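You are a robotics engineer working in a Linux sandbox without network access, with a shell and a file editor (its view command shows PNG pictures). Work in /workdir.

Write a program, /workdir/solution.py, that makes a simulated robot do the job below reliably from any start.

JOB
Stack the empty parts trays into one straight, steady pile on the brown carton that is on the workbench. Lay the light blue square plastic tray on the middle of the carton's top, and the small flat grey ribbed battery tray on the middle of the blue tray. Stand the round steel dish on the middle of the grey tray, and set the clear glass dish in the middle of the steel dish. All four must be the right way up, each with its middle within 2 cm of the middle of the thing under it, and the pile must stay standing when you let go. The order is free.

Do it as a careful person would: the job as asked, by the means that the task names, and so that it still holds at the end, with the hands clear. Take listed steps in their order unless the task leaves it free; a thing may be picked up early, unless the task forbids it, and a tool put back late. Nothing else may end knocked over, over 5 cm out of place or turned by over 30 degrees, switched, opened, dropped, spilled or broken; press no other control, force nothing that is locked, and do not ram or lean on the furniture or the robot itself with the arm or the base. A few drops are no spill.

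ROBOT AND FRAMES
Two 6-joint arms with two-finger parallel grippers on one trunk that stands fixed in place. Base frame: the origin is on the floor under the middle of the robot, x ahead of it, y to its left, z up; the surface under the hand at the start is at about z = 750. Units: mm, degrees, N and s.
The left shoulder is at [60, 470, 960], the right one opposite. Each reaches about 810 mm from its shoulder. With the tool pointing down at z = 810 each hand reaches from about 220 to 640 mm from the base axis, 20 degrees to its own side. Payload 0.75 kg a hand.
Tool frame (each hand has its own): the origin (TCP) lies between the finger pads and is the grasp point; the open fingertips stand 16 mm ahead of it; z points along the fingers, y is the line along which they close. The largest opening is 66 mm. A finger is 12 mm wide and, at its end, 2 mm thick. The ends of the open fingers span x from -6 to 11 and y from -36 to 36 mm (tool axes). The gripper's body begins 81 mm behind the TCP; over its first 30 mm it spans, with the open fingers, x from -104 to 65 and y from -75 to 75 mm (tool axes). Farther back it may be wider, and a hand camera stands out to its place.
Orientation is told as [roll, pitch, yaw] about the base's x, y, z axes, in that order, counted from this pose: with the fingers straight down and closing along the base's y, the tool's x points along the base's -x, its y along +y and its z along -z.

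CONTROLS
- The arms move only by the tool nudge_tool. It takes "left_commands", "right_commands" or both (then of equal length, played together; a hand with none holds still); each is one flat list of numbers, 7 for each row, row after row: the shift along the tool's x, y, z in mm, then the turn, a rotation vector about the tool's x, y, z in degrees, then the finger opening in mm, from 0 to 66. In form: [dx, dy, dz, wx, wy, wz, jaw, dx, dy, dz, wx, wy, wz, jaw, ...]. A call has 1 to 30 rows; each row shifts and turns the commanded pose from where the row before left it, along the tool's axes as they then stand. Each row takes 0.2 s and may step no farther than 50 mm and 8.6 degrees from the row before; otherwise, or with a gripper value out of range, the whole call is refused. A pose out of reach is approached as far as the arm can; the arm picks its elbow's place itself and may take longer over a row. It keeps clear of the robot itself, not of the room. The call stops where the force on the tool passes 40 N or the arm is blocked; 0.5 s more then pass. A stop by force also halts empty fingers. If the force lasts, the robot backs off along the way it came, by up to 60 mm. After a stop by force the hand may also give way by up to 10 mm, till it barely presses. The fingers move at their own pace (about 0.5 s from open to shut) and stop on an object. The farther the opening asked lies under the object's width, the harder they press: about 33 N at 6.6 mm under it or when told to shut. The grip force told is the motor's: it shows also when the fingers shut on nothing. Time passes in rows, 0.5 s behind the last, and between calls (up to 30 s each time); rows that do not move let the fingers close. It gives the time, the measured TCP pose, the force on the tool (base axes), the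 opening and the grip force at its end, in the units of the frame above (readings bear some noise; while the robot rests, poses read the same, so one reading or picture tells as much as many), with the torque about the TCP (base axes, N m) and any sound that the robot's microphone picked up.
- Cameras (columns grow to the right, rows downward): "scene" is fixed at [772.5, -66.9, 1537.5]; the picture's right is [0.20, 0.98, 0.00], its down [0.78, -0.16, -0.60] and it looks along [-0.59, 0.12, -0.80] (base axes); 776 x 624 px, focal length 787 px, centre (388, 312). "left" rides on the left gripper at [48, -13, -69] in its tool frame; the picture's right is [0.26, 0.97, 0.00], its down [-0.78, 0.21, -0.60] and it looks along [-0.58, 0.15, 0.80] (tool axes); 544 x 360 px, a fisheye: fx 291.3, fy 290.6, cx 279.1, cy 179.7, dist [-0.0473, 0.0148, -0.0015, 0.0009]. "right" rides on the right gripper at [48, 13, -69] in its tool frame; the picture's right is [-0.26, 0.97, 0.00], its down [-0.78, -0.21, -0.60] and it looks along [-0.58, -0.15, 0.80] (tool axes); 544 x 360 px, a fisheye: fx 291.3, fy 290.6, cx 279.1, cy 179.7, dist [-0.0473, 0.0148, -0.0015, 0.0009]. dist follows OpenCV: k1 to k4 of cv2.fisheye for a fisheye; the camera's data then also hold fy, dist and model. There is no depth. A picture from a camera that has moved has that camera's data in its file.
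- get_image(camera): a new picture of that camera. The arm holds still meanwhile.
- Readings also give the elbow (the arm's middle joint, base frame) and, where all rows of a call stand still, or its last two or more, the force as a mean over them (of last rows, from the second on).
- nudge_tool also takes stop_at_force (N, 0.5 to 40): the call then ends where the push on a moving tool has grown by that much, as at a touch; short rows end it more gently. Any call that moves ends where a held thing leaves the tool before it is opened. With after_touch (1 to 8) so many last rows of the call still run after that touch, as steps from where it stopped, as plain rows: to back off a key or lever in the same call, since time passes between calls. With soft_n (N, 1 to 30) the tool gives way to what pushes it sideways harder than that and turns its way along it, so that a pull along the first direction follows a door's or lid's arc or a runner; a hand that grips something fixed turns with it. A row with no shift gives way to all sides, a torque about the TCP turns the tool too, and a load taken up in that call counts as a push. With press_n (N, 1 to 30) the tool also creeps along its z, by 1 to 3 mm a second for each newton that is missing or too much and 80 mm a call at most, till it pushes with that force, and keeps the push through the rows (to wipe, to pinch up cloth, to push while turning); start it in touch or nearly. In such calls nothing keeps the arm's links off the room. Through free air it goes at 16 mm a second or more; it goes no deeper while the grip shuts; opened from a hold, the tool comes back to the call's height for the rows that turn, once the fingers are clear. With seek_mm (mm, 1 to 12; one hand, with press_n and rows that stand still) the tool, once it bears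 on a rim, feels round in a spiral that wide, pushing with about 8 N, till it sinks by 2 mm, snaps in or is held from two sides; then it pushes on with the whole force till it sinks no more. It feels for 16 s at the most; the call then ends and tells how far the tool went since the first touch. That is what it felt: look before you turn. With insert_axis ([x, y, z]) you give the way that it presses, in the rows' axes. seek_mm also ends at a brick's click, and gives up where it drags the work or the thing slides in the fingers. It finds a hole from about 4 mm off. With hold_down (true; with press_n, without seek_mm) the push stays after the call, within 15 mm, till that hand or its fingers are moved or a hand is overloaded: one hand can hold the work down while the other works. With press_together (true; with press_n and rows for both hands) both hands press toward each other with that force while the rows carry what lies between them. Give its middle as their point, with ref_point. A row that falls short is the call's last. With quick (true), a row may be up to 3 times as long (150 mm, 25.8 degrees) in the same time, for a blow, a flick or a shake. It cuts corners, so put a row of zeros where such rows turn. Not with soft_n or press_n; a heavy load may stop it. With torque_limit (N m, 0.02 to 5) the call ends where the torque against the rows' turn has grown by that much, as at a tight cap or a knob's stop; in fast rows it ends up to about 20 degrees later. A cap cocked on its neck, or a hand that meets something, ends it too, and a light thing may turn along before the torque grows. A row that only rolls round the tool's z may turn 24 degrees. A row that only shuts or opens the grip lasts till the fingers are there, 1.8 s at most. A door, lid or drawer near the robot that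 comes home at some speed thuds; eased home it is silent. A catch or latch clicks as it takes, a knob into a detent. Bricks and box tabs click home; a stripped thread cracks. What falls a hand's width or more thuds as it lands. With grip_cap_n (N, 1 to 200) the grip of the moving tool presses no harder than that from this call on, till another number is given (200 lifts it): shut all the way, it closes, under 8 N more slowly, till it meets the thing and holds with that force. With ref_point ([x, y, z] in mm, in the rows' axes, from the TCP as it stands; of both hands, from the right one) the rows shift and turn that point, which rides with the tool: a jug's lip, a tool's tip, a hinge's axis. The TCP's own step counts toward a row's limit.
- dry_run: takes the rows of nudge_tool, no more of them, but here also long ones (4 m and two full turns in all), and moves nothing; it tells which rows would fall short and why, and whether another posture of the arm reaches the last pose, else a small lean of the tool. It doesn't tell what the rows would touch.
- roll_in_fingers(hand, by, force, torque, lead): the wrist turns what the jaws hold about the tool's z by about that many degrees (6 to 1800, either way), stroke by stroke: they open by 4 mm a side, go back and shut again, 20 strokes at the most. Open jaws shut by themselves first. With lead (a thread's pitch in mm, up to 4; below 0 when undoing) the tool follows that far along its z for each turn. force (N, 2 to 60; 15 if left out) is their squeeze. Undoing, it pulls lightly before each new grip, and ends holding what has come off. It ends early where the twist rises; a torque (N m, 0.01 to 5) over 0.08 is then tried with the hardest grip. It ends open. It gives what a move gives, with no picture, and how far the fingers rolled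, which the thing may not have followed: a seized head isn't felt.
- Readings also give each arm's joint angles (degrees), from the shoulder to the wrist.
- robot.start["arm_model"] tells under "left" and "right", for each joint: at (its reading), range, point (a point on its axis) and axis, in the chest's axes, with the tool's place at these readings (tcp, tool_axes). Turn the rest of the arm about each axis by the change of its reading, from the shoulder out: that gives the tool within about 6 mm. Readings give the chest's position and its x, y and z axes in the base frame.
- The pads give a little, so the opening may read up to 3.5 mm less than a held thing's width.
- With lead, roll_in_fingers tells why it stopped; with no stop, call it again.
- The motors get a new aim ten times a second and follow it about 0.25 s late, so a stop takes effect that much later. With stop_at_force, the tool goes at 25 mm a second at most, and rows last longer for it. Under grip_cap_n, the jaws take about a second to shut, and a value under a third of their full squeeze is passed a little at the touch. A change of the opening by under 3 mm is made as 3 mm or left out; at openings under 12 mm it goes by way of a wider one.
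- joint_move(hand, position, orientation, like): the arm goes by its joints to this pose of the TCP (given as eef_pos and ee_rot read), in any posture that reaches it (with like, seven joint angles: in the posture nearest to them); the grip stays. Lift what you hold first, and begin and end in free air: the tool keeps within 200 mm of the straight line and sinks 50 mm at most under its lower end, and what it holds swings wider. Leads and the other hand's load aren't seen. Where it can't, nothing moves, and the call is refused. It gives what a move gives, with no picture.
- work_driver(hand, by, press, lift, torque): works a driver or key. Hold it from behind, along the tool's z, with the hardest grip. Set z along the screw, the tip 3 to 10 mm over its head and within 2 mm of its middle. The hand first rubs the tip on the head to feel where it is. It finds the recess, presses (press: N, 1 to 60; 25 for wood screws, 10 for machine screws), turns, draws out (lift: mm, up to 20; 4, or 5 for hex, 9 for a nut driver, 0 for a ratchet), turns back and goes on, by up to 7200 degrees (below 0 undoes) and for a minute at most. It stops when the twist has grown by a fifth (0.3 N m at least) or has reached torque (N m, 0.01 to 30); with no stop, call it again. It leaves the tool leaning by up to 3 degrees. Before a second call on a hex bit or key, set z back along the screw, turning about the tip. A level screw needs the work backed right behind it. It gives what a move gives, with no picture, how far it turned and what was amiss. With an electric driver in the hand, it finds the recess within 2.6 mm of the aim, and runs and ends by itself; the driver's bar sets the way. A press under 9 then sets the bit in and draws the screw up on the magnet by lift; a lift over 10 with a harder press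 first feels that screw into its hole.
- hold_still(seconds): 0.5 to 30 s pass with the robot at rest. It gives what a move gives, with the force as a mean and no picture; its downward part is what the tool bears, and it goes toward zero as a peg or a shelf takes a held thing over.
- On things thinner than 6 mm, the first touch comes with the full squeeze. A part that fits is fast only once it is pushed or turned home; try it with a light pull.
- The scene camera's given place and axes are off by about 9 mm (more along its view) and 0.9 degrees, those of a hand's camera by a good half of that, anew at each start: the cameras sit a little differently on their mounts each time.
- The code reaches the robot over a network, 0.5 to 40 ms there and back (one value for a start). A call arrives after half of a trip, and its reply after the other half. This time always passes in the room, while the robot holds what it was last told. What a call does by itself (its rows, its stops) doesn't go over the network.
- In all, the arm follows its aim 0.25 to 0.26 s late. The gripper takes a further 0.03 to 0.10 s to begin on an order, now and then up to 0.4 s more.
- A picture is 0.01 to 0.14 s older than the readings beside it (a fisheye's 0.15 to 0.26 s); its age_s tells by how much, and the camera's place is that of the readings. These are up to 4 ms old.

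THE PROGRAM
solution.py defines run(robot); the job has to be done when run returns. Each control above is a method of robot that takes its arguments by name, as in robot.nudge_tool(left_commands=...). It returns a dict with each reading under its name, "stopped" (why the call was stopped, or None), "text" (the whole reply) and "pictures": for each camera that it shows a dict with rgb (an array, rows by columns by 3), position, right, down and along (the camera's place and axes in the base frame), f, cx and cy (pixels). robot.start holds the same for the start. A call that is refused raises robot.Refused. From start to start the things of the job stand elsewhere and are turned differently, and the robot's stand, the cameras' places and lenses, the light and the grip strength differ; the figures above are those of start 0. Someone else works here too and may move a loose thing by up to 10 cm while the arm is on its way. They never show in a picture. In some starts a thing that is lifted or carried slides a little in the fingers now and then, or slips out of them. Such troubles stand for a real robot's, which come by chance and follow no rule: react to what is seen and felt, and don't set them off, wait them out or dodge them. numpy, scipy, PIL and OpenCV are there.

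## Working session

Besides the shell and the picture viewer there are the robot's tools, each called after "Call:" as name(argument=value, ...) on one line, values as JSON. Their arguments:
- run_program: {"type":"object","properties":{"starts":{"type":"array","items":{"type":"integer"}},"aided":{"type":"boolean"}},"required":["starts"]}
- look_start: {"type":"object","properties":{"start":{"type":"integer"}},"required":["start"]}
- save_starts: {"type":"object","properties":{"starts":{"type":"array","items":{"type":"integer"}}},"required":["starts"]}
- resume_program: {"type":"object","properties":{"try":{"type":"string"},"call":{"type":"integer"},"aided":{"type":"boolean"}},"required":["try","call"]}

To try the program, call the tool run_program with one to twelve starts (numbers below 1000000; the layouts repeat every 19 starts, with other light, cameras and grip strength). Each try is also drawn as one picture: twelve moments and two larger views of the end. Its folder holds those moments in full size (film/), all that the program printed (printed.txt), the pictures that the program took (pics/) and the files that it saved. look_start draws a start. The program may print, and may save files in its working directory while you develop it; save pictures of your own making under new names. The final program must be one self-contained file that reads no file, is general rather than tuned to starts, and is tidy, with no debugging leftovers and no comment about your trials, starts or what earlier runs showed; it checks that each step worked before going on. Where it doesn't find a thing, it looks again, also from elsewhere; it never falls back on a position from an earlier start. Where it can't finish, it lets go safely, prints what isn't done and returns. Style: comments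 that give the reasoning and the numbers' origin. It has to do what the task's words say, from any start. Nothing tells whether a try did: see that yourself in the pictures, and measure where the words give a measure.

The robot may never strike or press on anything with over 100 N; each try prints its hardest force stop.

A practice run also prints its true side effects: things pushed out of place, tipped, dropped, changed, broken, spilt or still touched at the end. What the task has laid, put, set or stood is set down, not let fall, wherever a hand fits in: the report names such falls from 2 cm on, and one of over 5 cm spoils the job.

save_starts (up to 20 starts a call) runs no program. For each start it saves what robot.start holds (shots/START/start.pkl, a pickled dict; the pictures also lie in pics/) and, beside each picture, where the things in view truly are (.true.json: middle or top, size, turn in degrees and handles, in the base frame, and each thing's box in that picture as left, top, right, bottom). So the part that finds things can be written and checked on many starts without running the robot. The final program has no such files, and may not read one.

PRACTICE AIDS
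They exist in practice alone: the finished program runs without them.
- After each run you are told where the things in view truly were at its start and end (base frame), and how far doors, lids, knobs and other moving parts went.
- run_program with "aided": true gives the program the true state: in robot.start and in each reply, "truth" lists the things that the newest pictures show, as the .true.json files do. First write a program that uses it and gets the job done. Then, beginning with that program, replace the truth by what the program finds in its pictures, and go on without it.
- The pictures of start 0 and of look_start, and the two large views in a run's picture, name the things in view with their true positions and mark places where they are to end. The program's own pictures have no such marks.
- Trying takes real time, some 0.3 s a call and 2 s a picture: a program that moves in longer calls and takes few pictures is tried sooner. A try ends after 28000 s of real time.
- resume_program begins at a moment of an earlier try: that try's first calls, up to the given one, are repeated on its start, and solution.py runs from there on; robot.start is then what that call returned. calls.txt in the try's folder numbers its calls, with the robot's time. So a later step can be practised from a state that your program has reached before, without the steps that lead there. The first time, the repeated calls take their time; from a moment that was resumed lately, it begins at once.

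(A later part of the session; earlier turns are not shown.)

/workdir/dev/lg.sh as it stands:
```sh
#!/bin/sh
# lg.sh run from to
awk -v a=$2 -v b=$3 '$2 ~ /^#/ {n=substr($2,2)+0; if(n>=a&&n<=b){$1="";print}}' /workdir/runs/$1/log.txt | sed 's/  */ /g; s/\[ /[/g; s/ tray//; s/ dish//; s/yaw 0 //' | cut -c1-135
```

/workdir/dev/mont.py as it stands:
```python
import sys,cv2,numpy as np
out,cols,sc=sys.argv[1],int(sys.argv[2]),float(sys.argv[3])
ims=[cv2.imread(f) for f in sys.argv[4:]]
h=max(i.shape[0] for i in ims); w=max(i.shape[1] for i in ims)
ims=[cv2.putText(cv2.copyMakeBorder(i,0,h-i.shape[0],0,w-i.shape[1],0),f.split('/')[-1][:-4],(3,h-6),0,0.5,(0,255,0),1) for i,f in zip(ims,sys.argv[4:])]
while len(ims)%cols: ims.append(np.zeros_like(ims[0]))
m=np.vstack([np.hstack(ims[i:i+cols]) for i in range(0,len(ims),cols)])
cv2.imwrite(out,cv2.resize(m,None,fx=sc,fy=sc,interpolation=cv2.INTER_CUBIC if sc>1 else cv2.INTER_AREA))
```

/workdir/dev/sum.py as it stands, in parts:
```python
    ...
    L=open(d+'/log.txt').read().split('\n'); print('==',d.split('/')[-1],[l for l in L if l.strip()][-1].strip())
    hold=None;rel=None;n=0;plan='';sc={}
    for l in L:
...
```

Call:
run_program(starts=[4,5,8,9,15], aided=true)

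```text
start 4: the program ran to its end; ended at 238 s after 118 calls; force stops 0; side effects: none; picture: runs/013_start4/film.png
truly, at the start (base frame, mm): board holder middle [400.0, 370.0, 797.0], turned 180.0 degrees; sensor board carton middle [370.0, 130.0, 775.0], turned -102.0 degrees; battery tray middle [269.0, -7.0, 754.0], turned 180.0 degrees; steel parts dish middle [251.0, -191.0, 763.0], turned -163.0 degrees; glass dish middle [306.0, 264.0, 766.0], turned -14.0 degrees; solder wire dispenser middle [486.0, -28.0, 758.0], turned 2.0 degrees; wire reel middle [400.0, 370.0, 770.0], turned 180.0 degrees; sensor board middle [570.0, -30.0, 756.0], turned -96.0 degrees; controller board middle [570.0, 100.0, 758.0], turned -83.0 degrees; soldering iron cord middle [571.0, -238.0, 757.0]; soldering iron middle [677.0, -140.0, 794.0], turned -90.0 degrees; cross screwdriver middle [590.0, 285.0, 765.0], turned -175.0 degrees; fume extractor switch middle [703.0, -63.0, 883.0], turned to -12.0 degrees (shut -12.0, open 12.0); cartridge fuse middle [495.0, -400.0, 753.0], turned -11.0 degrees
truly, at the end (base frame, mm): board holder middle [400.0, 370.0, 797.0], turned 180.0 degrees; sensor board carton middle [370.0, 130.0, 775.0], turned -102.0 degrees; battery tray middle [269.0, -7.0, 754.0], turned 180.0 degrees; steel parts dish middle [251.0, -191.0, 763.0], turned -163.0 degrees; glass dish middle [306.0, 264.0, 766.0], turned -14.0 degrees; wire reel middle [400.0, 370.0, 770.0], turned 180.0 degrees; cartridge fuse middle [495.0, -400.0, 753.0], turned -11.0 degrees; cartridge fuse middle [495.0, -450.0, 753.0], turned -11.0 degrees; usb stick middle [539.0, -491.0, 754.0], turned -110.0 degrees; leather desk pad middle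 [374.0, -638.0, 751.0], turned -179.0 degrees; rechargeable battery middle [600.0, -340.0, 757.0], turned 180.0 degrees; rechargeable battery middle [580.0, -530.0, 757.0], turned 180.0 degrees; rechargeable battery middle [600.0, -500.0, 757.0], turned 180.0 degrees; soldering iron cord middle [571.0, -238.0, 757.0]; cross screwdriver middle [590.0, 285.0, 765.0], turned -175.0 degrees; debug adapter middle [416.0, -713.0, 766.0], turned -180.0 degrees
truly, parts that move: fume extractor switch turns from -12 (shut) to 12 (open) degrees: -12 at the start, -12 to -12 on the way, -12 at the end; ribbon cable turns from 0 (shut) to 80 (open) degrees: 0 at the start, 0 to 0 on the way, 0 at the end
Trouble: the carton is not where it was last seen.
Trouble: the carton is nowhere to be seen.
Trouble: the carton is not where it was last seen.
Trouble: the carton is nowhere to be seen.
Trouble: the carton is not where it was last seen.
Trouble: the carton is nowhere to be seen.
Trouble: the carton is not where it was last seen.
Trouble: the carton is nowhere to be seen.
Not done: the blue tray is not on the carton.
Not done: the grey tray is not on the blue tray.
Not done: the steel dish is not on the grey tray.
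Not done: the glass dish is not on the steel dish.

start 5: the program ran to its end; ended at 247 s after 171 calls; force stops 0; side effects: none; picture: runs/013_start5/film.png
truly, at the start (base frame, mm): board holder middle [500.0, 220.0, 797.0], turned -180.0 degrees; sensor board carton middle [510.0, 65.0, 775.0], turned 5.0 degrees; battery tray middle [526.0, -162.0, 754.0], turned -180.0 degrees; steel parts dish middle [439.0, -372.0, 763.0], turned -169.0 degrees; glass dish middle [330.0, 103.0, 766.0], turned -79.0 degrees; solder wire dispenser middle [586.0, -177.0, 758.0], turned 2.0 degrees; wire reel middle [500.0, 220.0, 770.0], turned 180.0 degrees; sensor board middle [670.0, -180.0, 756.0], turned -96.0 degrees; soldering iron cord middle [671.0, -388.0, 757.0]; controller board middle [670.0, -50.0, 758.0], turned -83.0 degrees; soldering iron middle [778.0, -289.0, 794.0], turned -90.0 degrees; fume extractor switch middle [803.0, -213.0, 883.0], turned to -12.0 degrees (shut -12.0, open 12.0)
truly, at the end (base frame, mm): board holder middle [510.0, 65.0, 807.0], turned 140.0 degrees; sensor board carton middle [510.0, 65.0, 775.0], turned 5.0 degrees; battery tray middle [506.0, 63.0, 813.0], turned -128.0 degrees; steel parts dish middle [508.0, 64.0, 830.0], turned -31.0 degrees; glass dish middle [508.0, 64.0, 848.0], turned -134.0 degrees; wire reel middle [500.0, 220.0, 770.0], turned 180.0 degrees; cartridge fuse middle [595.0, -550.0, 753.0], turned -11.0 degrees; magnifying glass middle [670.0, 450.0, 759.0], turned -160.0 degrees; solder wire dispenser middle [586.0, -177.0, 758.0], turned 2.0 degrees; cartridge fuse middle [595.0, -600.0, 753.0], turned -11.0 degrees; soldering iron cord middle [671.0, -388.0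, 757.0]
truly, parts that move: fume extractor switch turns from -12 (shut) to 12 (open) degrees: -12 at the start, -12 to -12 on the way, -12 at the end; extractor rotor turns from 0 (shut) to 360 (open) degrees: 0 at the start, 0 to 0 on the way, 0 at the end; temperature knob turns from 0 (shut) to 240 (open) degrees: 0 at the start, 0 to 0 on the way, 0 at the end; soldering station switch turns from -12 (shut) to 12 (open) degrees: -12 at the start, -12 to -12 on the way, -12 at the end
Trouble: the grey tray is no longer under the hand.
Trouble: the grey tray is not where it was last seen.
Trouble: the right arm was stopped: stopped in row 4 (right hand): the held thing left the tool; the commanded pose is now the measured one.

start 8: the program ran to its end; ended at 195 s after 141 calls; force stops 0; side effects: none; picture: runs/013_start8/film.png
truly, at the start (base frame, mm): board holder middle [450.0, 370.0, 797.0], turned 180.0 degrees; sensor board carton middle [456.0, 128.0, 775.0], turned -74.0 degrees; battery tray middle [471.0, -127.0, 754.0], turned 180.0 degrees; steel parts dish middle [285.0, -42.0, 763.0], turned 119.0 degrees; glass dish middle [297.0, 282.0, 766.0], turned 79.0 degrees; wire reel middle [450.0, 370.0, 770.0], turned 180.0 degrees; solder wire dispenser middle [536.0, -28.0, 758.0], turned 2.0 degrees; sensor board middle [620.0, -30.0, 756.0], turned -96.0 degrees; cross screwdriver middle [640.0, 285.0, 765.0], turned -175.0 degrees; controller board middle [620.0, 100.0, 758.0], turned -83.0 degrees; soldering iron cord middle [621.0, -238.0, 757.0]; antistatic brush middle [722.0, 210.0, 756.0], turned -172.0 degrees; magnifying glass middle [620.0, 600.0, 759.0], turned -160.0 degrees
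truly, at the end (base frame, mm): board holder middle [459.0, 128.0, 807.0], turned 135.0 degrees; sensor board carton middle [456.0, 128.0, 775.0], turned -74.0 degrees; battery tray middle [457.0, 126.0, 813.0], turned -134.0 degrees; steel parts dish middle [461.0, 126.0, 830.0], turned -138.0 degrees; glass dish middle [461.0, 126.0, 848.0], turned 19.0 degrees; wire reel middle [450.0, 370.0, 770.0], turned 180.0 degrees; cartridge fuse middle [545.0, -400.0, 753.0], turned -11.0 degrees; cartridge fuse middle [545.0, -450.0, 753.0], turned -11.0 degrees; leather desk pad middle [424.0, -638.0, 751.0], turned -179.0 degrees; usb stick middle [589.0, -491.0, 754.0], turned -110.0 degrees; magnifying glass middle [620.0, 600.0, 759.0], turned -160.0 degrees; cross screwdriver middle [640.0, 285.0, 765.0], turned -175.0 degrees; rechargeable battery middle [650.0, -340.0, 757.0], turned 180.0 degrees; rechargeable battery middle [630.0, -530.0, 757.0], turned 180.0 degrees; soldering iron cord middle [621.0, -238.0, 757.0]; rechargeable battery middle [650.0, -500.0, 757.0], turned 180.0 degrees
truly, parts that move: fume extractor switch turns from -12 (shut) to 12 (open) degrees: -12 at the start, -12 to -12 on the way, -12 at the end; extractor rotor turns from 0 (shut) to 360 (open) degrees: 0 at the start, 0 to 0 on the way, 0 at the end; temperature knob turns from 0 (shut) to 240 (open) degrees: 0 at the start, 0 to 0 on the way, 0 at the end

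start 9: the program ran to its end; ended at 263 s after 195 calls; force stops 0; side effects: none; picture: runs/013_start9/film.png
truly, at the start (base frame, mm): board holder middle [500.0, 320.0, 797.0], turned 180.0 degrees; sensor board carton middle [420.0, 152.0, 775.0], turned 95.0 degrees; battery tray middle [366.0, -44.0, 754.0], turned 180.0 degrees; steel parts dish middle [454.0, -284.0, 763.0], turned 76.0 degrees; glass dish middle [371.0, 310.0, 766.0], turned 154.0 degrees; wire reel middle [500.0, 320.0, 770.0], turned 180.0 degrees; solder wire dispenser middle [586.0, -78.0, 758.0], turned 2.0 degrees; cross screwdriver middle [690.0, 235.0, 765.0], turned -175.0 degrees; controller board middle [670.0, 50.0, 758.0], turned -83.0 degrees; sensor board middle [670.0, -80.0, 756.0], turned -96.0 degrees
truly, at the end (base frame, mm): board holder middle [423.0, 148.0, 807.0], turned 95.0 degrees; sensor board carton middle [420.0, 152.0, 775.0], turned 95.0 degrees; battery tray middle [425.0, 145.0, 813.0], turned -176.0 degrees; steel parts dish middle [428.0, 142.0, 830.0], turned -142.0 degrees; glass dish middle [428.0, 142.0, 848.0], turned 117.0 degrees; wire reel middle [500.0, 320.0, 770.0], turned 180.0 degrees; cartridge fuse middle [595.0, -450.0, 753.0], turned -11.0 degrees; cartridge fuse middle [595.0, -500.0, 753.0], turned -11.0 degrees; leather desk pad middle [474.0, -688.0, 751.0], turned -179.0 degrees; usb stick middle [639.0, -541.0, 754.0], turned -110.0 degrees; magnifying glass middle [670.0, 550.0, 759.0], turned -160.0 degrees; soldering iron cord middle [671.0, -288.0, 757.0]; rechargeable battery middle [700.0, -390.0, 757.0], turned 180.0 degrees
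truly, parts that move: temperature knob turns from 0 (shut) to 240 (open) degrees: 0 at the start, 0 to 0 on the way, 0 at the end; fume extractor switch turns from -12 (shut) to 12 (open) degrees: -12 at the start, -12 to -12 on the way, -12 at the end; soldering station switch turns from -12 (shut) to 12 (open) degrees: -12 at the start, -12 to -12 on the way, -12 at the end
Trouble: the fingers did not get down beside the wall of the grey tray.
Trouble: the steel dish is no longer under the hand.

start 15: the program ran to its end; ended at 189 s after 132 calls; force stops 0; side effects: none; picture: runs/013_start15/film.png
truly, at the start (base frame, mm): board holder middle [450.0, 270.0, 797.0], turned 180.0 degrees; sensor board carton middle [459.0, 101.0, 775.0], turned 4.0 degrees; battery tray middle [437.0, -40.0, 754.0], turned 180.0 degrees; steel parts dish middle [458.0, -314.0, 763.0], turned -177.0 degrees; glass dish middle [307.0, 183.0, 766.0], turned -128.0 degrees; wire reel middle [450.0, 270.0, 770.0], turned 180.0 degrees; solder wire dispenser middle [536.0, -128.0, 758.0], turned 2.0 degrees; cross screwdriver middle [640.0, 185.0, 765.0], turned -175.0 degrees; controller board middle [620.0, 0.0, 758.0], turned -83.0 degrees; sensor board middle [620.0, -130.0, 756.0], turned -96.0 degrees; antistatic brush middle [722.0, 110.0, 756.0], turned -172.0 degrees; fume extractor switch middle [753.0, -163.0, 883.0], turned to -12.0 degrees (shut -12.0, open 12.0); soldering iron cord middle [621.0, -338.0, 757.0]; magnifying glass middle [620.0, 500.0, 759.0], turned -160.0 degrees
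truly, at the end (base frame, mm): board holder middle [459.0, 100.0, 807.0], turned 93.0 degrees; sensor board carton middle [459.0, 101.0, 775.0], turned 4.0 degrees; battery tray middle [458.0, 105.0, 813.0], turned -177.0 degrees; steel parts dish middle [455.0, 109.0, 830.0], turned -60.0 degrees; glass dish middle [455.0, 109.0, 848.0], turned -175.0 degrees; wire reel middle [450.0, 270.0, 770.0], turned -180.0 degrees; cartridge fuse middle [545.0, -500.0, 753.0], turned -11.0 degrees; cartridge fuse middle [545.0, -550.0, 753.0], turned -11.0 degrees; magnifying glass middle [620.0, 500.0, 759.0], turned -160.0 degrees; soldering iron cord middle [621.0, -338.0, 757.0]; solder wire dispenser middle [536.0, -128.0, 758.0], turned 2.0 degrees; usb stick middle [588.0, -591.0, 754.0], turned -110.0 degrees; rechargeable battery middle [650.0, -440.0, 757.0], turned 180.0 degrees; leather desk pad middle [424.0, -738.0, 751.0], turned -179.0 degrees; rechargeable battery middle [630.0, -630.0, 757.0], turned 180.0 degrees; rechargeable battery middle [650.0, -600.0, 757.0], turned 180.0 degrees
truly, parts that move: fume extractor switch turns from -12 (shut) to 12 (open) degrees: -12 at the start, -12 to -12 on the way, -12 at the end; extractor rotor turns from 0 (shut) to 360 (open) degrees: 0 at the start, 0 to 0 on the way, 0 at the end; temperature knob turns from 0 (shut) to 240 (open) degrees: 0 at the start, 0 to 0 on the way, 0 at the end
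```

```bash
cd /workdir && python3 dev/sum.py 013
```

```text
== 013_start4 238 #118 cpu 63
    #5 PRINT Trouble: the carton is not where it was last seen.
    #30 PRINT Trouble: the carton is nowhere to be seen.
    #34 PRINT Trouble: the carton is not where it was last seen.
    #59 PRINT Trouble: the carton is nowhere to be seen.
    #63 PRINT Trouble: the carton is not where it was last seen.
    #88 PRINT Trouble: the carton is nowhere to be seen.
    #92 PRINT Trouble: the carton is not where it was last seen.
    #117 PRINT Trouble: the carton is nowhere to be seen.
    #118 PRINT Not done: the blue tray is not on the carton.
    #118 PRINT Not done: the grey tray is not on the blue tray.
    #118 PRINT Not done: the steel dish is not on the grey tray.
    #118 PRINT Not done: the glass dish is not on the steel dish.
Traceback (most recent call last):
  File "/workdir/dev/sum.py", line 25, in <module>
    P=re.findall(r'(\w+) +\[(.*?)\] t(\d+)',pile); p=[vec(x[1]) for x in P]
                                            ^^^^
NameError: name 'pile' is not defined
```

```bash
cd /workdir && sed -i "s/hold=None;rel=None;n=0;plan='';sc={}/hold=None;rel=None;n=0;plan='';sc={};pile=''/" dev/sum.py && python3 dev/sum.py 013 | sed -n '15,200p' | sed 's/  */ /g'; dev/lg.sh 013_start4 0 33; P=runs/013_start4/pics; python3 dev/mont.py /tmp/m.png 3 0.9 $(ls $P/*_left.png $P/*_right.png | sort | sed -n '1,9p')
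```

```text
== 013_start5 247 #171 cpu 51
 #29 blue left 7.2 lean 22 | looks 3 rel [-0.3 0.5] tilt 0.2/0 | tracbl 0.77 holdbl 0.83 tracca 0.71
 #45 PRINT Trouble: the grey tray is no longer under the hand.
 #50 PRINT Trouble: the grey tray is not where it was last seen.
 #66 STOPPED stopped in row 4 (right hand): the held thing left the tool; the commanded pose is now the measured one
 #66 PRINT Trouble: the right arm was stopped: stopped in row 4 (right hand): the held thing left the tool; the commanded pose is now the measured one.
 #99 grey right 4.9 lean 35 | looks 4 rel [0.8 0.5] tilt 0.1/0 | tracgr 0.78 holdgr 0.67 tracbl 0.81
 #101 slid from 0.65 hold* grey tray 0.78 0.65 s1 [ 0.5 0.5 -2.5 -3.2 2.3 -0.3] err [-2.8 4.2 0.4] yaw -0 tilt 0.7/1 sp0.9
 #129 steel right 3.6 lean 29 | looks 3 rel [ 1.2 -1.3] tilt 0.2/1 | tracst 0.86 holdst 0.85 tracbl 0.73 tracca 0.79
 #155 slid from 0.68 hold+ glass dish 0.79 0.42 s1 [ 0. -4. -2.1 -3.1 0.4 -0.5] err [-5.2 1.9 -1.5] yaw 0 tilt 2.1/2 sp2.0
 #162 glass left 1.4 lean 14 | looks 3 rel [ 2.7 -1.1] tilt 0.2/1 | tracgl 0.71 holdgl 0.68 tracbl 0.72 tracst 0.65
 END blue 0 z800.0 t0 grey 4 z809.0 t0 steel 2 z817.5 t0 glass 0 z832.0 t0
== 013_start8 195 #141 cpu 36
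 #27 blue left 7.4 lean 5 | looks 3 rel [-0.2 0.7] tilt 0.2/0 | tracbl 0.78 holdbl 0.89 tracca 0.72
 #64 grey right 5.9 lean 41 | looks 4 rel [-0.3 0.2] tilt 0.1/0 | tracgr 0.73 holdgr 0.70 tracbl 0.72
 #102 steel left 2.6 lean 22 | looks 3 rel [1.4 0. ] tilt 0.1/0 | tracst 0.65 holdst 0.79 tracbl 0.87 tracca 0.64
 #132 glass left 0.4 lean 5 | looks 3 rel [1.6 0.6] tilt 0.3/1 | tracgl 0.75 holdgl 0.70 tracbl 0.85 tracst 0.60
 END blue 3 z800.0 t0 grey 3 z809.0 t0 steel 4 z817.5 t0 glass 0 z832.0 t0
== 013_start9 263 #195 cpu 49
 #36 blue left 3.1 lean 5 | looks 6 rel [ 0.6 -0.4] tilt 0.4/2 | tracbl 0.78 holdbl 0.76 tracca 0.76
 #57 PRINT Trouble: the fingers did not get down beside the wall of the grey tray.
 #103 grey left 2.8 lean 14 | looks 6 rel [5.3 1. ] tilt 0.3/1 | tracgr 0.72 holdgr 0.62 tracbl 0.79
 #119 PRINT Trouble: the steel dish is no longer under the hand.
 #137 slid from 0.67 hold+ steel dish 0.87 0.52 s2 [ 1.4 -2.6 2.3 -2.8 3. -1.3] err [0.6 0.9 0.5] yaw 0 tilt 5.0/5 sp1.4
 #140 slid from 0.28 hold* steel dish 0.88 0.58 s2 [-0. 2.7 -5.8 2.2 2.7 2. ] err [ 3.1 2.4 -0.3] yaw 0 tilt 2.9/3 sp1.4
 #147 steel right 4.5 lean 35 | looks 3 rel [0.7 0.3] tilt 0.3/1 | tracst 0.88 holdst 0.28 tracbl 0.84 tracca 0.62
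 #186 glass left 0.1 lean 5 | looks 5 rel [1.2 0.6] tilt 0.4/2 | tracgl 0.74 holdgl 0.83 tracbl 0.89 tracst 0.51
 END blue 5 z800.0 t0 grey 4 z809.0 t0 steel 4 z817.5 t0 glass 0 z832.0 t0
== 013_start15 189 #132 cpu 35
 #26 blue left 5.2 lean 5 | looks 3 rel [0.9 0.6] tilt 0.2/0 | tracbl 0.85 holdbl 0.86 tracca 0.00
 #49 force [13.9, -29.9, -7.6]
 #58 grey left 5.1 lean 35 | looks 3 rel [ 0.9 -0.3] tilt 0.2/0 | tracgr 0.71 holdgr 0.69 tracbl 0.79
 #93 steel right 3.9 lean 29 | looks 3 rel [0.7 1.2] tilt 0.3/1 | tracst 0.86 holdst 0.79 tracbl 0.78 tracca 0.65
 #115 slid from 0.62 hold+ glass dish 0.73 0.38 s1 [ 3.2 -1.8 -0.7 -0.9 -2.4 -0.3] err [ 4.5 0.4 -0.4] yaw 0 tilt 2.3/1 sp2.3
 #123 glass left 0.3 lean 5 | looks 3 rel [0.1 0.6] tilt 0.2/3 | tracgl 0.69 holdgl 0.62 tracbl 0.00 tracst 0.56
 END blue 1 z800.0 t0 grey 5 z809.0 t0 steel 5 z817.5 t0 glass 0 z832.0 t2
 #0 find
 #3 sight carton 0.88 1.00 z750 err [5.9 -1.3 -5. ] yaw -1 tilt 0.9/0
 #3 sight blue 0.74 1.00 z790 err [6.9 -2.3 -10.6] yaw -1 tilt 2.4/0
 #3 sight grey 0.77 1.00 z750 err [0.9 -3. -9.3] yaw -1 tilt 3.6/0 | 0.53 1.00 z750 err [5.7 24.8 -0.7] yaw -0 tilt 4.8/0
 #3 sight steel 0.86 1.00 z750 err [1.1 2.2 -3.9] tilt 0.7/0
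 #3 sight glass 0.86 1.00 z750 err [9. 1.3 -4.4] tilt 0.1/0
 #3 PLAN blue left 3.1 lean 5 [366. 3. 41. -25.] [427. -5. 50. 57.] goal [376.3 128.5 800. ] -103
 #3 inspect_pile
 #5 sight carton
 #5 PRINT Trouble: the carton is not where it was last seen.
 #5 find
 #7 sight carton 0.88 1.00 z750 err [6. -1.3 -5. ] yaw -1 tilt 1.0/0
 #9 sight carton 0.56 1.00 z750 err [4.9 20.1 -8.8] yaw -5 tilt 1.3/0
 #12 sight carton 0.77 0.42 z750 err [26.5 -1.7 8.1] yaw -6 tilt 3.6/0
 #15 sight carton
 #18 sight carton
 #21 sight carton
 #24 sight carton
 #27 sight carton
 #30 sight carton 0.69 1.00 z750 err [7. -7.7 0.3] yaw -6 tilt 3.1/0
 #30 PRINT Trouble: the carton is nowhere to be seen.
 #30 find
 #32 sight carton 0.88 1.00 z750 err [6. -1.3 -5. ] yaw -1 tilt 1.0/0
 #32 PLAN blue left 3.1 lean 5 [366. 3. 41. -25.] [427. -5. 50. 57.] goal [376.4 128.5 800. ] -103
 #32 inspect_pile
```

View /tmp/m.png

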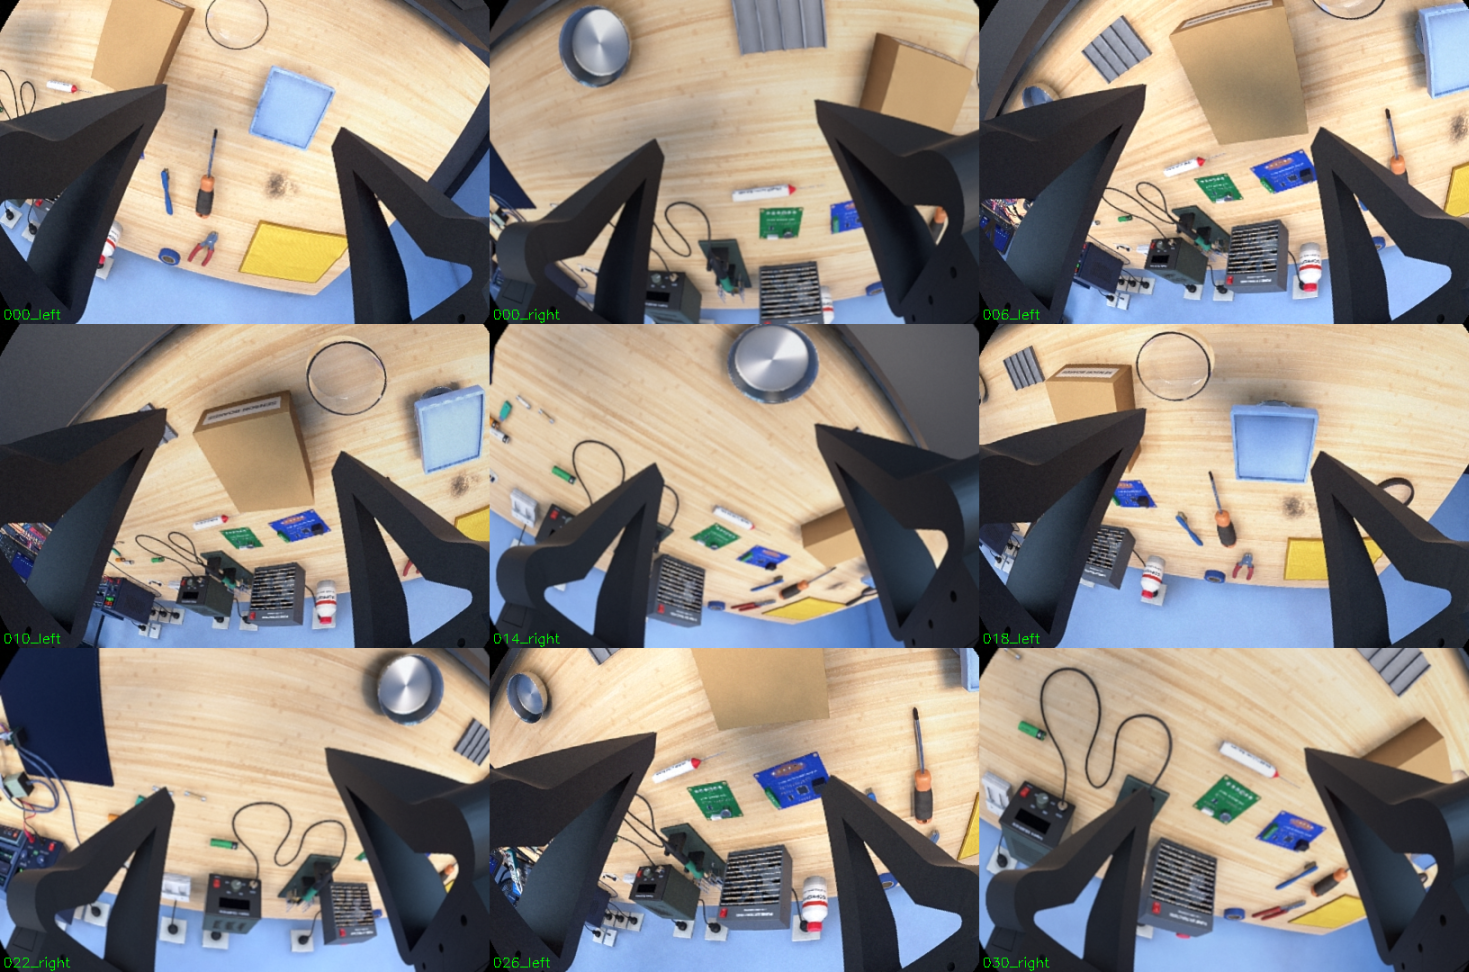

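```bash
cd /workdir && wc -l src/*.py dev/*.py && cat src/10_geometry.py src/20_things.py
```

```text
    67 src/10_geometry.py
   133 src/20_things.py
   202 src/30_vision.py
   169 src/40_arm.py
    81 src/50_plan.py
   415 src/60_job.py
    29 dev/base0.py
   120 dev/core.py
    55 dev/det0.py
    13 dev/det1.py
    42 dev/dims.py
     5 dev/ed.py
    71 dev/exp1.py
    21 dev/exp2.py
    33 dev/exp3.py
    26 dev/expc.py
    84 dev/fingerfit.py
    17 dev/hyst.py
    33 dev/kin0.py
     9 dev/lib.py
     8 dev/mont.py
    14 dev/plat.py
    20 dev/ring.py
    12 dev/show.py
    26 dev/sum.py
    40 dev/surv.py
    29 dev/surv2.py
    11 dev/t1.py
    17 dev/t2.py
    76 dev/trace.py
    35 dev/views.py
    12 dev/zoom.py
  1925 total
import copy
import itertools
from collections import namedtuple

import cv2
import numpy as np
from scipy.spatial.transform import Rotation

BENCH = 750.0
DOWN = np.diag([-1.0, 1.0, -1.0])


class Trouble(Exception):
    """A step did not work out; the message says what was seen or felt."""


def turn(vector):
    return Rotation.from_rotvec(vector, degrees=True).as_matrix()


def turn_of(R):
    return Rotation.from_matrix(R).as_rotvec(degrees=True)


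def wrap(angle, period=360):
    return (angle + period / 2) % period - period / 2


class Pose:
    def __init__(self, R, p):
        self.R, self.p = np.array(R, float), np.array(p, float)

    def __matmul__(self, other):
        return Pose(self.R @ other.R, self.R @ other.p + self.p)

    def __call__(self, points):
        return np.asarray(points) @ self.R.T + self.p

    def inv(self):
        return Pose(self.R.T, -self.R.T @ self.p)

    def moved(self, step):
        """Shifted by step[:3] and turned about its own origin by step[3:], in outer axes."""
        return Pose(turn(step[3:]) @ self.R if len(step) > 3 else self.R, self.p + step[:3])

    def raised(self, height):
        return self.moved([0, 0, height])

    def minus(self, other):
        return np.r_[self.p - other.p, turn_of(self.R @ other.R.T)]

    def beside(self, other):
        return np.linalg.norm(self.p[:2] - other.p[:2])

    @property
    def yaw(self):
        return np.degrees(np.arctan2(self.R[1, 0] - self.R[0, 1], self.R[0, 0] + self.R[1, 1]))

    @property
    def tilt(self):
        return np.degrees(np.arccos(np.clip(self.R[2, 2], -1, 1)))


def level(x, y, z, yaw=0):
    return Pose(turn([0, 0, yaw]), [x, y, z])


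ANY, BLUER, DARKER, LINE = range(4)


def segment(a, b, look=ANY, step=3):
    a, b = np.array(a, float), np.array(b, float)
    length = np.linalg.norm(b - a)
    n = max(2, round(length / step))
    points = a + (b - a) * ((np.arange(n) + 1) / (n + 1))[:, None]
    return np.column_stack([points, np.tile((b - a) / length, (n, 1)), np.full(n, look)])


def circle(radius, z, look=ANY, n=90):
    a = np.arange(n) * 2 * np.pi / n
    c, s, one = np.cos(a), np.sin(a), np.ones(n)
    return np.column_stack([radius * c, radius * s, z * one, -s, c, 0 * one, look * one])


def corners(hx, hy):
    return [(hx, -hy), (hx, hy), (-hx, hy), (-hx, -hy)]


def rectangle(hx, hy, z, look=ANY, step=3):
    c = corners(hx, hy)
    return np.vstack([segment((*c[i - 1], z), (*c[i], z), look, step) for i in range(4)])


def box_edges(eye, half, heights, look):
    c = corners(*half)
    facing = [eye[0] > half[0], eye[1] > half[1], eye[0] < -half[0], eye[1] < -half[1]]
    z = [0 if facing[i] else heights[i % 2] for i in range(4)]
    outline = [segment((*c[i], z[i]), (*c[(i + 1) % 4], z[i]), look) for i in range(4)]
    outline += [segment((*c[i], z[i - 1]), (*c[i], z[i]), look) for i in range(4) if abs(z[i] - z[i - 1]) > 10]
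    creases = [segment((*c[i], heights[i % 2]), (*c[(i + 1) % 4], heights[i % 2])) for i in range(4) if facing[i]]
    return outline, creases


Grip = namedtuple('Grip', 'walls back slope tip depth opening shut width')


class Thing:
    round = False
    under = None
    blur = 0.5
    sure = 0.48

    def __str__(self):
        return self.name

    @property
    def radius(self):
        return self.half[0] if self.round else np.hypot(*self.half)

    def body(self, pose):
        if self.round:
            outline = circle(self.half[0], 0, n=24)[:, :2]
        else:
            outline = [*corners(*self.half), *rectangle(*self.half, 0, step=15)[:, :2]]
        return pose([(x, y, z) for x, y in outline for z in (0, self.height)])

    def gap(self, pose, points):
        """How far each point lies outside the thing, sideways or above."""
        q = pose.inv()(points)
        side = np.hypot(q[:, 0], q[:, 1]) - self.half[0] if self.round else (np.abs(q[:, :2]) - self.half).max(1)
        return np.maximum(side, q[:, 2] - self.height)


class Carton(Thing):
    name, half, height, seat = 'carton', (55, 75), 50, 50
    top = rectangle(55, 75, 50, step=1.5)
    blueness = (-0.7, 0.02)

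    def edges(self, eye, piled):
        outline, creases = box_edges(eye, self.half, (50, 50), ANY)
        return np.vstack(outline + creases)


class BlueTray(Thing):
    name, half, height, seat = 'blue tray', (52, 45), 14, 8.5
    top = np.vstack([rectangle(52, 45, 14, step=1.5), rectangle(48, 41, 14, step=1.5)])
    blueness = (0.2, 1.2)
    sure = 0.62
    grip = Grip({0: 43, 90: 50, 180: 43, 270: 50}, 0, 0, 10.5, 5, 22, 0, (1.2, 6))

    def edges(self, eye, piled):
        outline, _ = box_edges(eye, (51.8, 44.8), (13.8, 13.8), BLUER)
        return np.vstack(outline + [rectangle(48, 41, 13.8, DARKER, 5)])


class GreyTray(Thing):
    name, half, height, seat = 'grey tray', (32, 42), 8, 8
    top = np.vstack([segment((-32, y, 8), (32, y, 8), step=1.5) for y in (-41, -20.5, 0, 20.5, 41)]
                    + [segment((x, -42, 8), (x, 42, 8), step=1) for x in (-32, 32)])
    blueness = (0.12, 0.9)
    sure = 0.58
    grip = Grip({0: 0, 180: 0}, 15, 0, 5, 5, 60, 30, (38, 45))

    def edges(self, eye, piled):
        outline, _ = box_edges(eye, self.half, (3, 8), ANY if piled else BLUER)
        ribs = [y + np.sign(eye[1] - y) for y in (-20.5, 0, 20.5)]
        return np.vstack(outline + [segment((-32, y, 8), (32, y, 8), step=6) for y in ribs])


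class SteelDish(Thing):
    name, half, height, seat, round = 'steel dish', (45, 45), 25, 14.5, True
    top = circle(44.5, 25, n=180)
    blueness = (0.07, 1.2)
    grip = Grip({yaw: 42.5 for yaw in range(0, 360, 15)}, 0, 18.5, 10, 15, 26, 0, (0.25, 5))

    def edges(self, eye, piled):
        return circle(45, 25, ANY if piled else BLUER)


class GlassDish(Thing):
    name, half, height, seat, round = 'glass dish', (42, 42), 32, None, True
    top = circle(41, 32, n=180)
    blueness = (-0.3, 0.2)
    blur = 1
    grip = Grip({yaw: 40.5 for yaw in range(0, 360, 15)}, 0, 2, 19, 13, 26, 0, (1, 6))

    def edges(self, eye, piled):
        return circle(40.5, 32, LINE)


class Reel(Thing):
    name, half, height, round = 'wire reel', (36, 36), 40, True


ORDER = CARTON, BLUE, GREY, STEEL, GLASS = Carton(), BlueTray(), GreyTray(), SteelDish(), GlassDish()
REEL = Reel()
for lower, upper in zip(ORDER, ORDER[1:]):
    upper.under = lower
```

```bash
cd /workdir && cat src/30_vision.py
```

```text
WORKSPACE = np.array([[150, -560], [690, 560]])


def camera_of(picture):
    axes = np.column_stack([picture['right'], picture['down'], picture['along']])
    return Pose(Rotation.from_matrix(axes).as_matrix(), picture['position'])


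def tints(colours):
    """Lightness, blueness and greenness as logarithms, so that exposure and colour cast only add to them."""
    r, g, b = np.moveaxis(np.log(colours), -1, 0)
    return np.stack([(r + g + b) / 3, b - r, g - (r + b) / 2], -1)


class View:
    def __init__(self, picture, camera, wood=(0, 0, 0)):
        self.rgb = cv2.GaussianBlur(picture['rgb'].astype(np.float32) + 16, (0, 0), 0.7)
        self.camera = camera
        self.f = np.array([picture['f'], picture.get('fy', picture['f'])])
        self.c = np.array([picture['cx'], picture['cy']])
        self.dist = picture['dist'] if picture.get('model') == 'fisheye' else None
        self.hidden = np.zeros(self.rgb.shape[:2], np.uint8)
        self.wood = wood

    def project(self, points):
        q = (points - self.camera.p) @ self.camera.R
        if self.dist is None:
            return self.c + self.f * q[..., :2] / np.maximum(q[..., 2:], 1)
        r = np.hypot(q[..., :1], q[..., 1:2]) + 1e-9
        a = np.arctan2(r, q[..., 2:])
        return self.c + self.f * q[..., :2] / r * a * np.polyval([*self.dist[::-1], 1], a * a)

    def colours(self, px):
        px = px.astype(np.float32)
        return cv2.remap(self.rgb, px[..., 0], px[..., 1], cv2.INTER_LINEAR, borderMode=cv2.BORDER_REPLICATE)

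    def free(self, px):
        h, w = self.hidden.shape
        ij = np.round(px).astype(int)
        inner = np.clip(ij, 3, [w - 4, h - 4])
        return (ij == inner).all(-1) & (self.hidden[inner[..., 1], inner[..., 0]] == 0)

    def tints_at(self, points):
        px = self.project(points)
        return tints(self.colours(px[None])[0])[self.free(px)]

    def without(self, *bodies):
        """A copy in which whatever lies behind these convex point sets is left out."""
        view = copy.copy(self)
        view.hidden = self.hidden.copy()
        for points in bodies:
            hull = cv2.convexHull(np.clip(self.project(points), -3000, 3000).astype(np.int32))
            cv2.fillConvexPoly(view.hidden, hull, 1)
            cv2.polylines(view.hidden, [hull], True, 1, 7)
        return view

    def bench_tint(self):
        seen = self.tints_at(np.array([(x, y, BENCH) for x in range(250, 650, 8) for y in range(-450, 450, 8)]))
        return np.median(seen[seen[:, 0] >= np.median(seen[:, 0]) - 0.3], axis=0)


def edge_peaks(view, px, normal, look, reach):
    k = np.arange(-reach - 4, reach + 4.1, 0.5)
    at = px[:, None] + k[None, :, None] * normal[:, None]
    profile = view.colours(at)
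    slope = ((profile[:, 2:] - profile[:, :-2]) / cv2.blur(profile, (21, 1))[:, 1:-1])[:, 6:-6]
    bluer = slope[..., 2] - slope[..., 0]
    light, blue, _ = np.moveaxis(tints(profile), -1, 0)
    brown_outside = np.clip((0.5 + view.wood[1] - blue[:, :-14]) / 0.2, 0, 1)
    left, right = light[:, :-14], light[:, 14:]
    line = (np.minimum(left, right) + (left + right) / 2) / 2 - light[:, 7:-7]
    response = np.choose(look.astype(int)[:, None], [np.sqrt((slope ** 2).mean(2) + bluer ** 2),
                                                     1.5 * bluer * brown_outside, -slope.mean(2), 0.5 * line])
    a, b, c = response[:, :-2], response[:, 1:-1], response[:, 2:]
    peak = (b > a) & (b >= c) & (b > 0) & view.free(at[:, 8:-8])
    where = k[8:-8] + 0.25 * (a - c) / np.minimum(a - 2 * b + c, -1e-6) * peak
    return where, peak * b ** 2 / (b ** 2 + 0.06 ** 2)


Belief = namedtuple('Belief', 'pose weight')
Fit = namedtuple('Fit', 'pose weight score seen surprise')


def believe(pose, sigma, frame=None):
    frame = frame or level(*pose.p)
    G = np.block([[frame.R, np.radians(np.cross(frame.R.T, pose.p - frame.p)).T], [np.zeros((3, 3)), frame.R]]) * sigma
    return Belief(pose, np.linalg.inv(G @ G.T))


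def spread(belief):
    """The standard deviation of the position in its least certain horizontal direction."""
    return np.sqrt(np.linalg.eigvalsh(np.linalg.inv(belief.weight)[:2, :2]).max())


def fit(view, edges, blur, belief, pose, reaches):
    for reach in reaches:
        model = edges(pose.inv()(view.camera.p))
        free = view.free(view.project(pose(model[:, :3])))
        if free.sum() < 12:
            return Fit(pose, belief.weight, 0, 0, 0)
        points, along, look = pose(model[free, :3]), model[free, 3:6] @ pose.R.T, model[free, 6]
        px = view.project(points)
        normal = (view.project(points + 0.1 * along) - px)[:, ::-1] * [1, -1]
        normal /= np.linalg.norm(normal, axis=1, keepdims=True) + 1e-9
        where, strength = edge_peaks(view, px, normal, look, reach)
        by_shift = np.column_stack([((view.project(points + 0.1 * e) - px) * normal).sum(1) * 10 for e in np.eye(3)])
        J = np.hstack([by_shift, np.radians(np.cross(points - pose.p, by_shift))])
        slack = blur * np.linalg.norm(by_shift, axis=1)
        pull = belief.weight @ belief.pose.minus(pose)
        step = np.zeros(6)
        for part in np.linspace(0.6, 0.35, 8):
            spread = np.hypot(part * reach, slack / 2)
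            w = strength ** 2 * np.exp(-0.5 * ((where - (J @ step)[:, None]) / spread[:, None]) ** 2)
            total = w.sum(1)
            trust = total / (total + 0.15) * 25 / len(model) / ((part * reach) ** 2 / 2 + slack ** 2)
            weight = J.T @ (J * trust[:, None]) + belief.weight
            step = np.linalg.solve(weight, J.T @ (trust * (w * where).sum(1) / (total + 1e-9)) + pull)
        pose = pose.moved(step)
    miss = (where - (J @ step)[:, None]) / np.hypot(0.9, slack / 2)[:, None]
    change = pose.minus(belief.pose)
    return Fit(pose, weight, (strength * np.exp(-0.5 * miss ** 2)).max(1).mean(), free.mean(),
               change @ belief.weight @ change)


def quality(found):
    return found.score * found.seen ** 0.35


def track(view, thing, belief, piled=False, starts=()):
    """The best fit close to a believed pose; further fits begin at the poses in starts."""
    def edges(eye):
        return thing.edges(eye, piled)
    fits = [fit(view, edges, thing.blur, belief, belief.pose, (5, 4, 3))]
    fits += [fit(view, edges, thing.blur, belief, start, (14, 8, 5, 3, 3)) for start in (belief.pose, *starts)]
    return max(fits, key=lambda found: quality(found) - 0.008 * min(found.surprise, 15))


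def around(pose, distance):
    return [pose.moved((distance * x, distance * y, 0)) for x, y in ((1, 0), (-1, 0), (0, 1), (0, -1))]


def likely_poses(view, thing, z, region=WORKSPACE, count=6):
    xs, ys = (np.arange(low - thing.radius, high + thing.radius, 1.5) for low, high in np.transpose(region))
    px = view.project(np.stack(np.broadcast_arrays(xs[:, None], ys[None], z + thing.height), -1))
    gx, gy = np.gradient(tints(view.colours(px))[..., :2] * view.free(px)[..., None], axis=(0, 1))
    inner = cv2.erode(view.free(px).astype(np.uint8), None)
    xx, yy, xy = ((a * b).sum(2) * inner for a, b in ((gx, gx), (gy, gy), (gx, gy)))
    field = np.dstack([xx - yy, 2 * xy]) / (xx + yy + 0.04 ** 2)[..., None]
    field = cv2.GaussianBlur(field, (0, 0), 1)[::2, ::2].astype(np.float32)
    yaws = np.arange(0, 1 if thing.round else 180, 5)
    half = int(thing.radius / 3) + 2
    match = []
    for yaw in yaws:
        R = turn([0, 0, yaw])
        cells, along = np.round(thing.top[:, :3] @ R[:2].T / 3).astype(int) + half, thing.top[:, 3:6] @ R[:2].T
        template = np.zeros((2 * half + 1, 2 * half + 1, 2), np.float32)
        np.add.at(template, tuple(cells.T), np.c_[along[:, 1] ** 2 - along[:, 0] ** 2, -2 * along.prod(1)])
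        match.append(sum(cv2.filter2D(field[..., c], -1, template[..., c], borderType=cv2.BORDER_CONSTANT)
                         for c in (0, 1)))
    match = np.array(match)[:, half:-half, half:-half]
    for _ in range(count):
        a, i, j = np.unravel_index(match.argmax(), match.shape)
        yield level(xs[2 * (i + half)], ys[2 * (j + half)], z, yaws[a])
        match[np.abs(wrap(yaws - yaws[a], 180)) < 30, max(0, i - 4):i + 5, max(0, j - 4):j + 5] = -np.inf


def colour_cues(view, thing, pose):
    grid = np.mgrid[-1:1:19j, -1:1:19j].reshape(2, -1).T * thing.half * (0.6 if thing.round else 0.9)
    inside = view.tints_at(pose(np.c_[grid, np.full(len(grid), thing.height)]))
    rim = view.tints_at(pose(np.vstack([circle(r, thing.height)[:, :3] for r in range(36, 47, 2)])))
    if len(inside) < 15:
        return None
    light, blue, green = np.median(inside, axis=0)
    return blue - view.wood[1], green - view.wood[2], rim[:, 0].mean() - light if len(rim) else 0


def has_its_colour(view, thing, pose):
    cues = colour_cues(view, thing, pose)
    return (cues is not None and thing.blueness[0] < cues[0] < thing.blueness[1] and abs(cues[1]) < 0.12
            and (thing is not GLASS or cues[2] > -0.45))


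def search(view, thing, guesses, piled=False, load=()):
    """The plausible fits of the thing near these poses; load is what stands on it, in its own frame."""
    tilt = 0.7 if thing is GLASS else 3
    for pose in guesses:
        belief = believe(pose, (10, 10, 7, tilt, tilt, 5))
        for reaches in ((8, 5), (3, 2)):
            rest = view.without(*(pose(body) for body in load))
            found = fit(rest, lambda eye: thing.edges(eye, piled), thing.blur, belief, pose, reaches)
            pose = found.pose
        if found.score > 0.5 and found.seen > 0.4 and pose.tilt < 10 and (piled or has_its_colour(rest, thing, pose)):
            yield found


def is_bare(view, centre, radius):
    points = np.vstack([circle(r, 0, n=int(r * 2))[:, :3] for r in np.arange(3, radius, 3)]) + centre
    seen = view.tints_at(points)
    odd = (np.abs(seen[:, 1:] - view.wood[1:]) > [0.22, 0.1]).any(1) | (seen[:, 0] < np.median(seen[:, 0]) - 0.45)
    return len(seen) > 0.8 * len(points) and odd.mean() < 0.01
```

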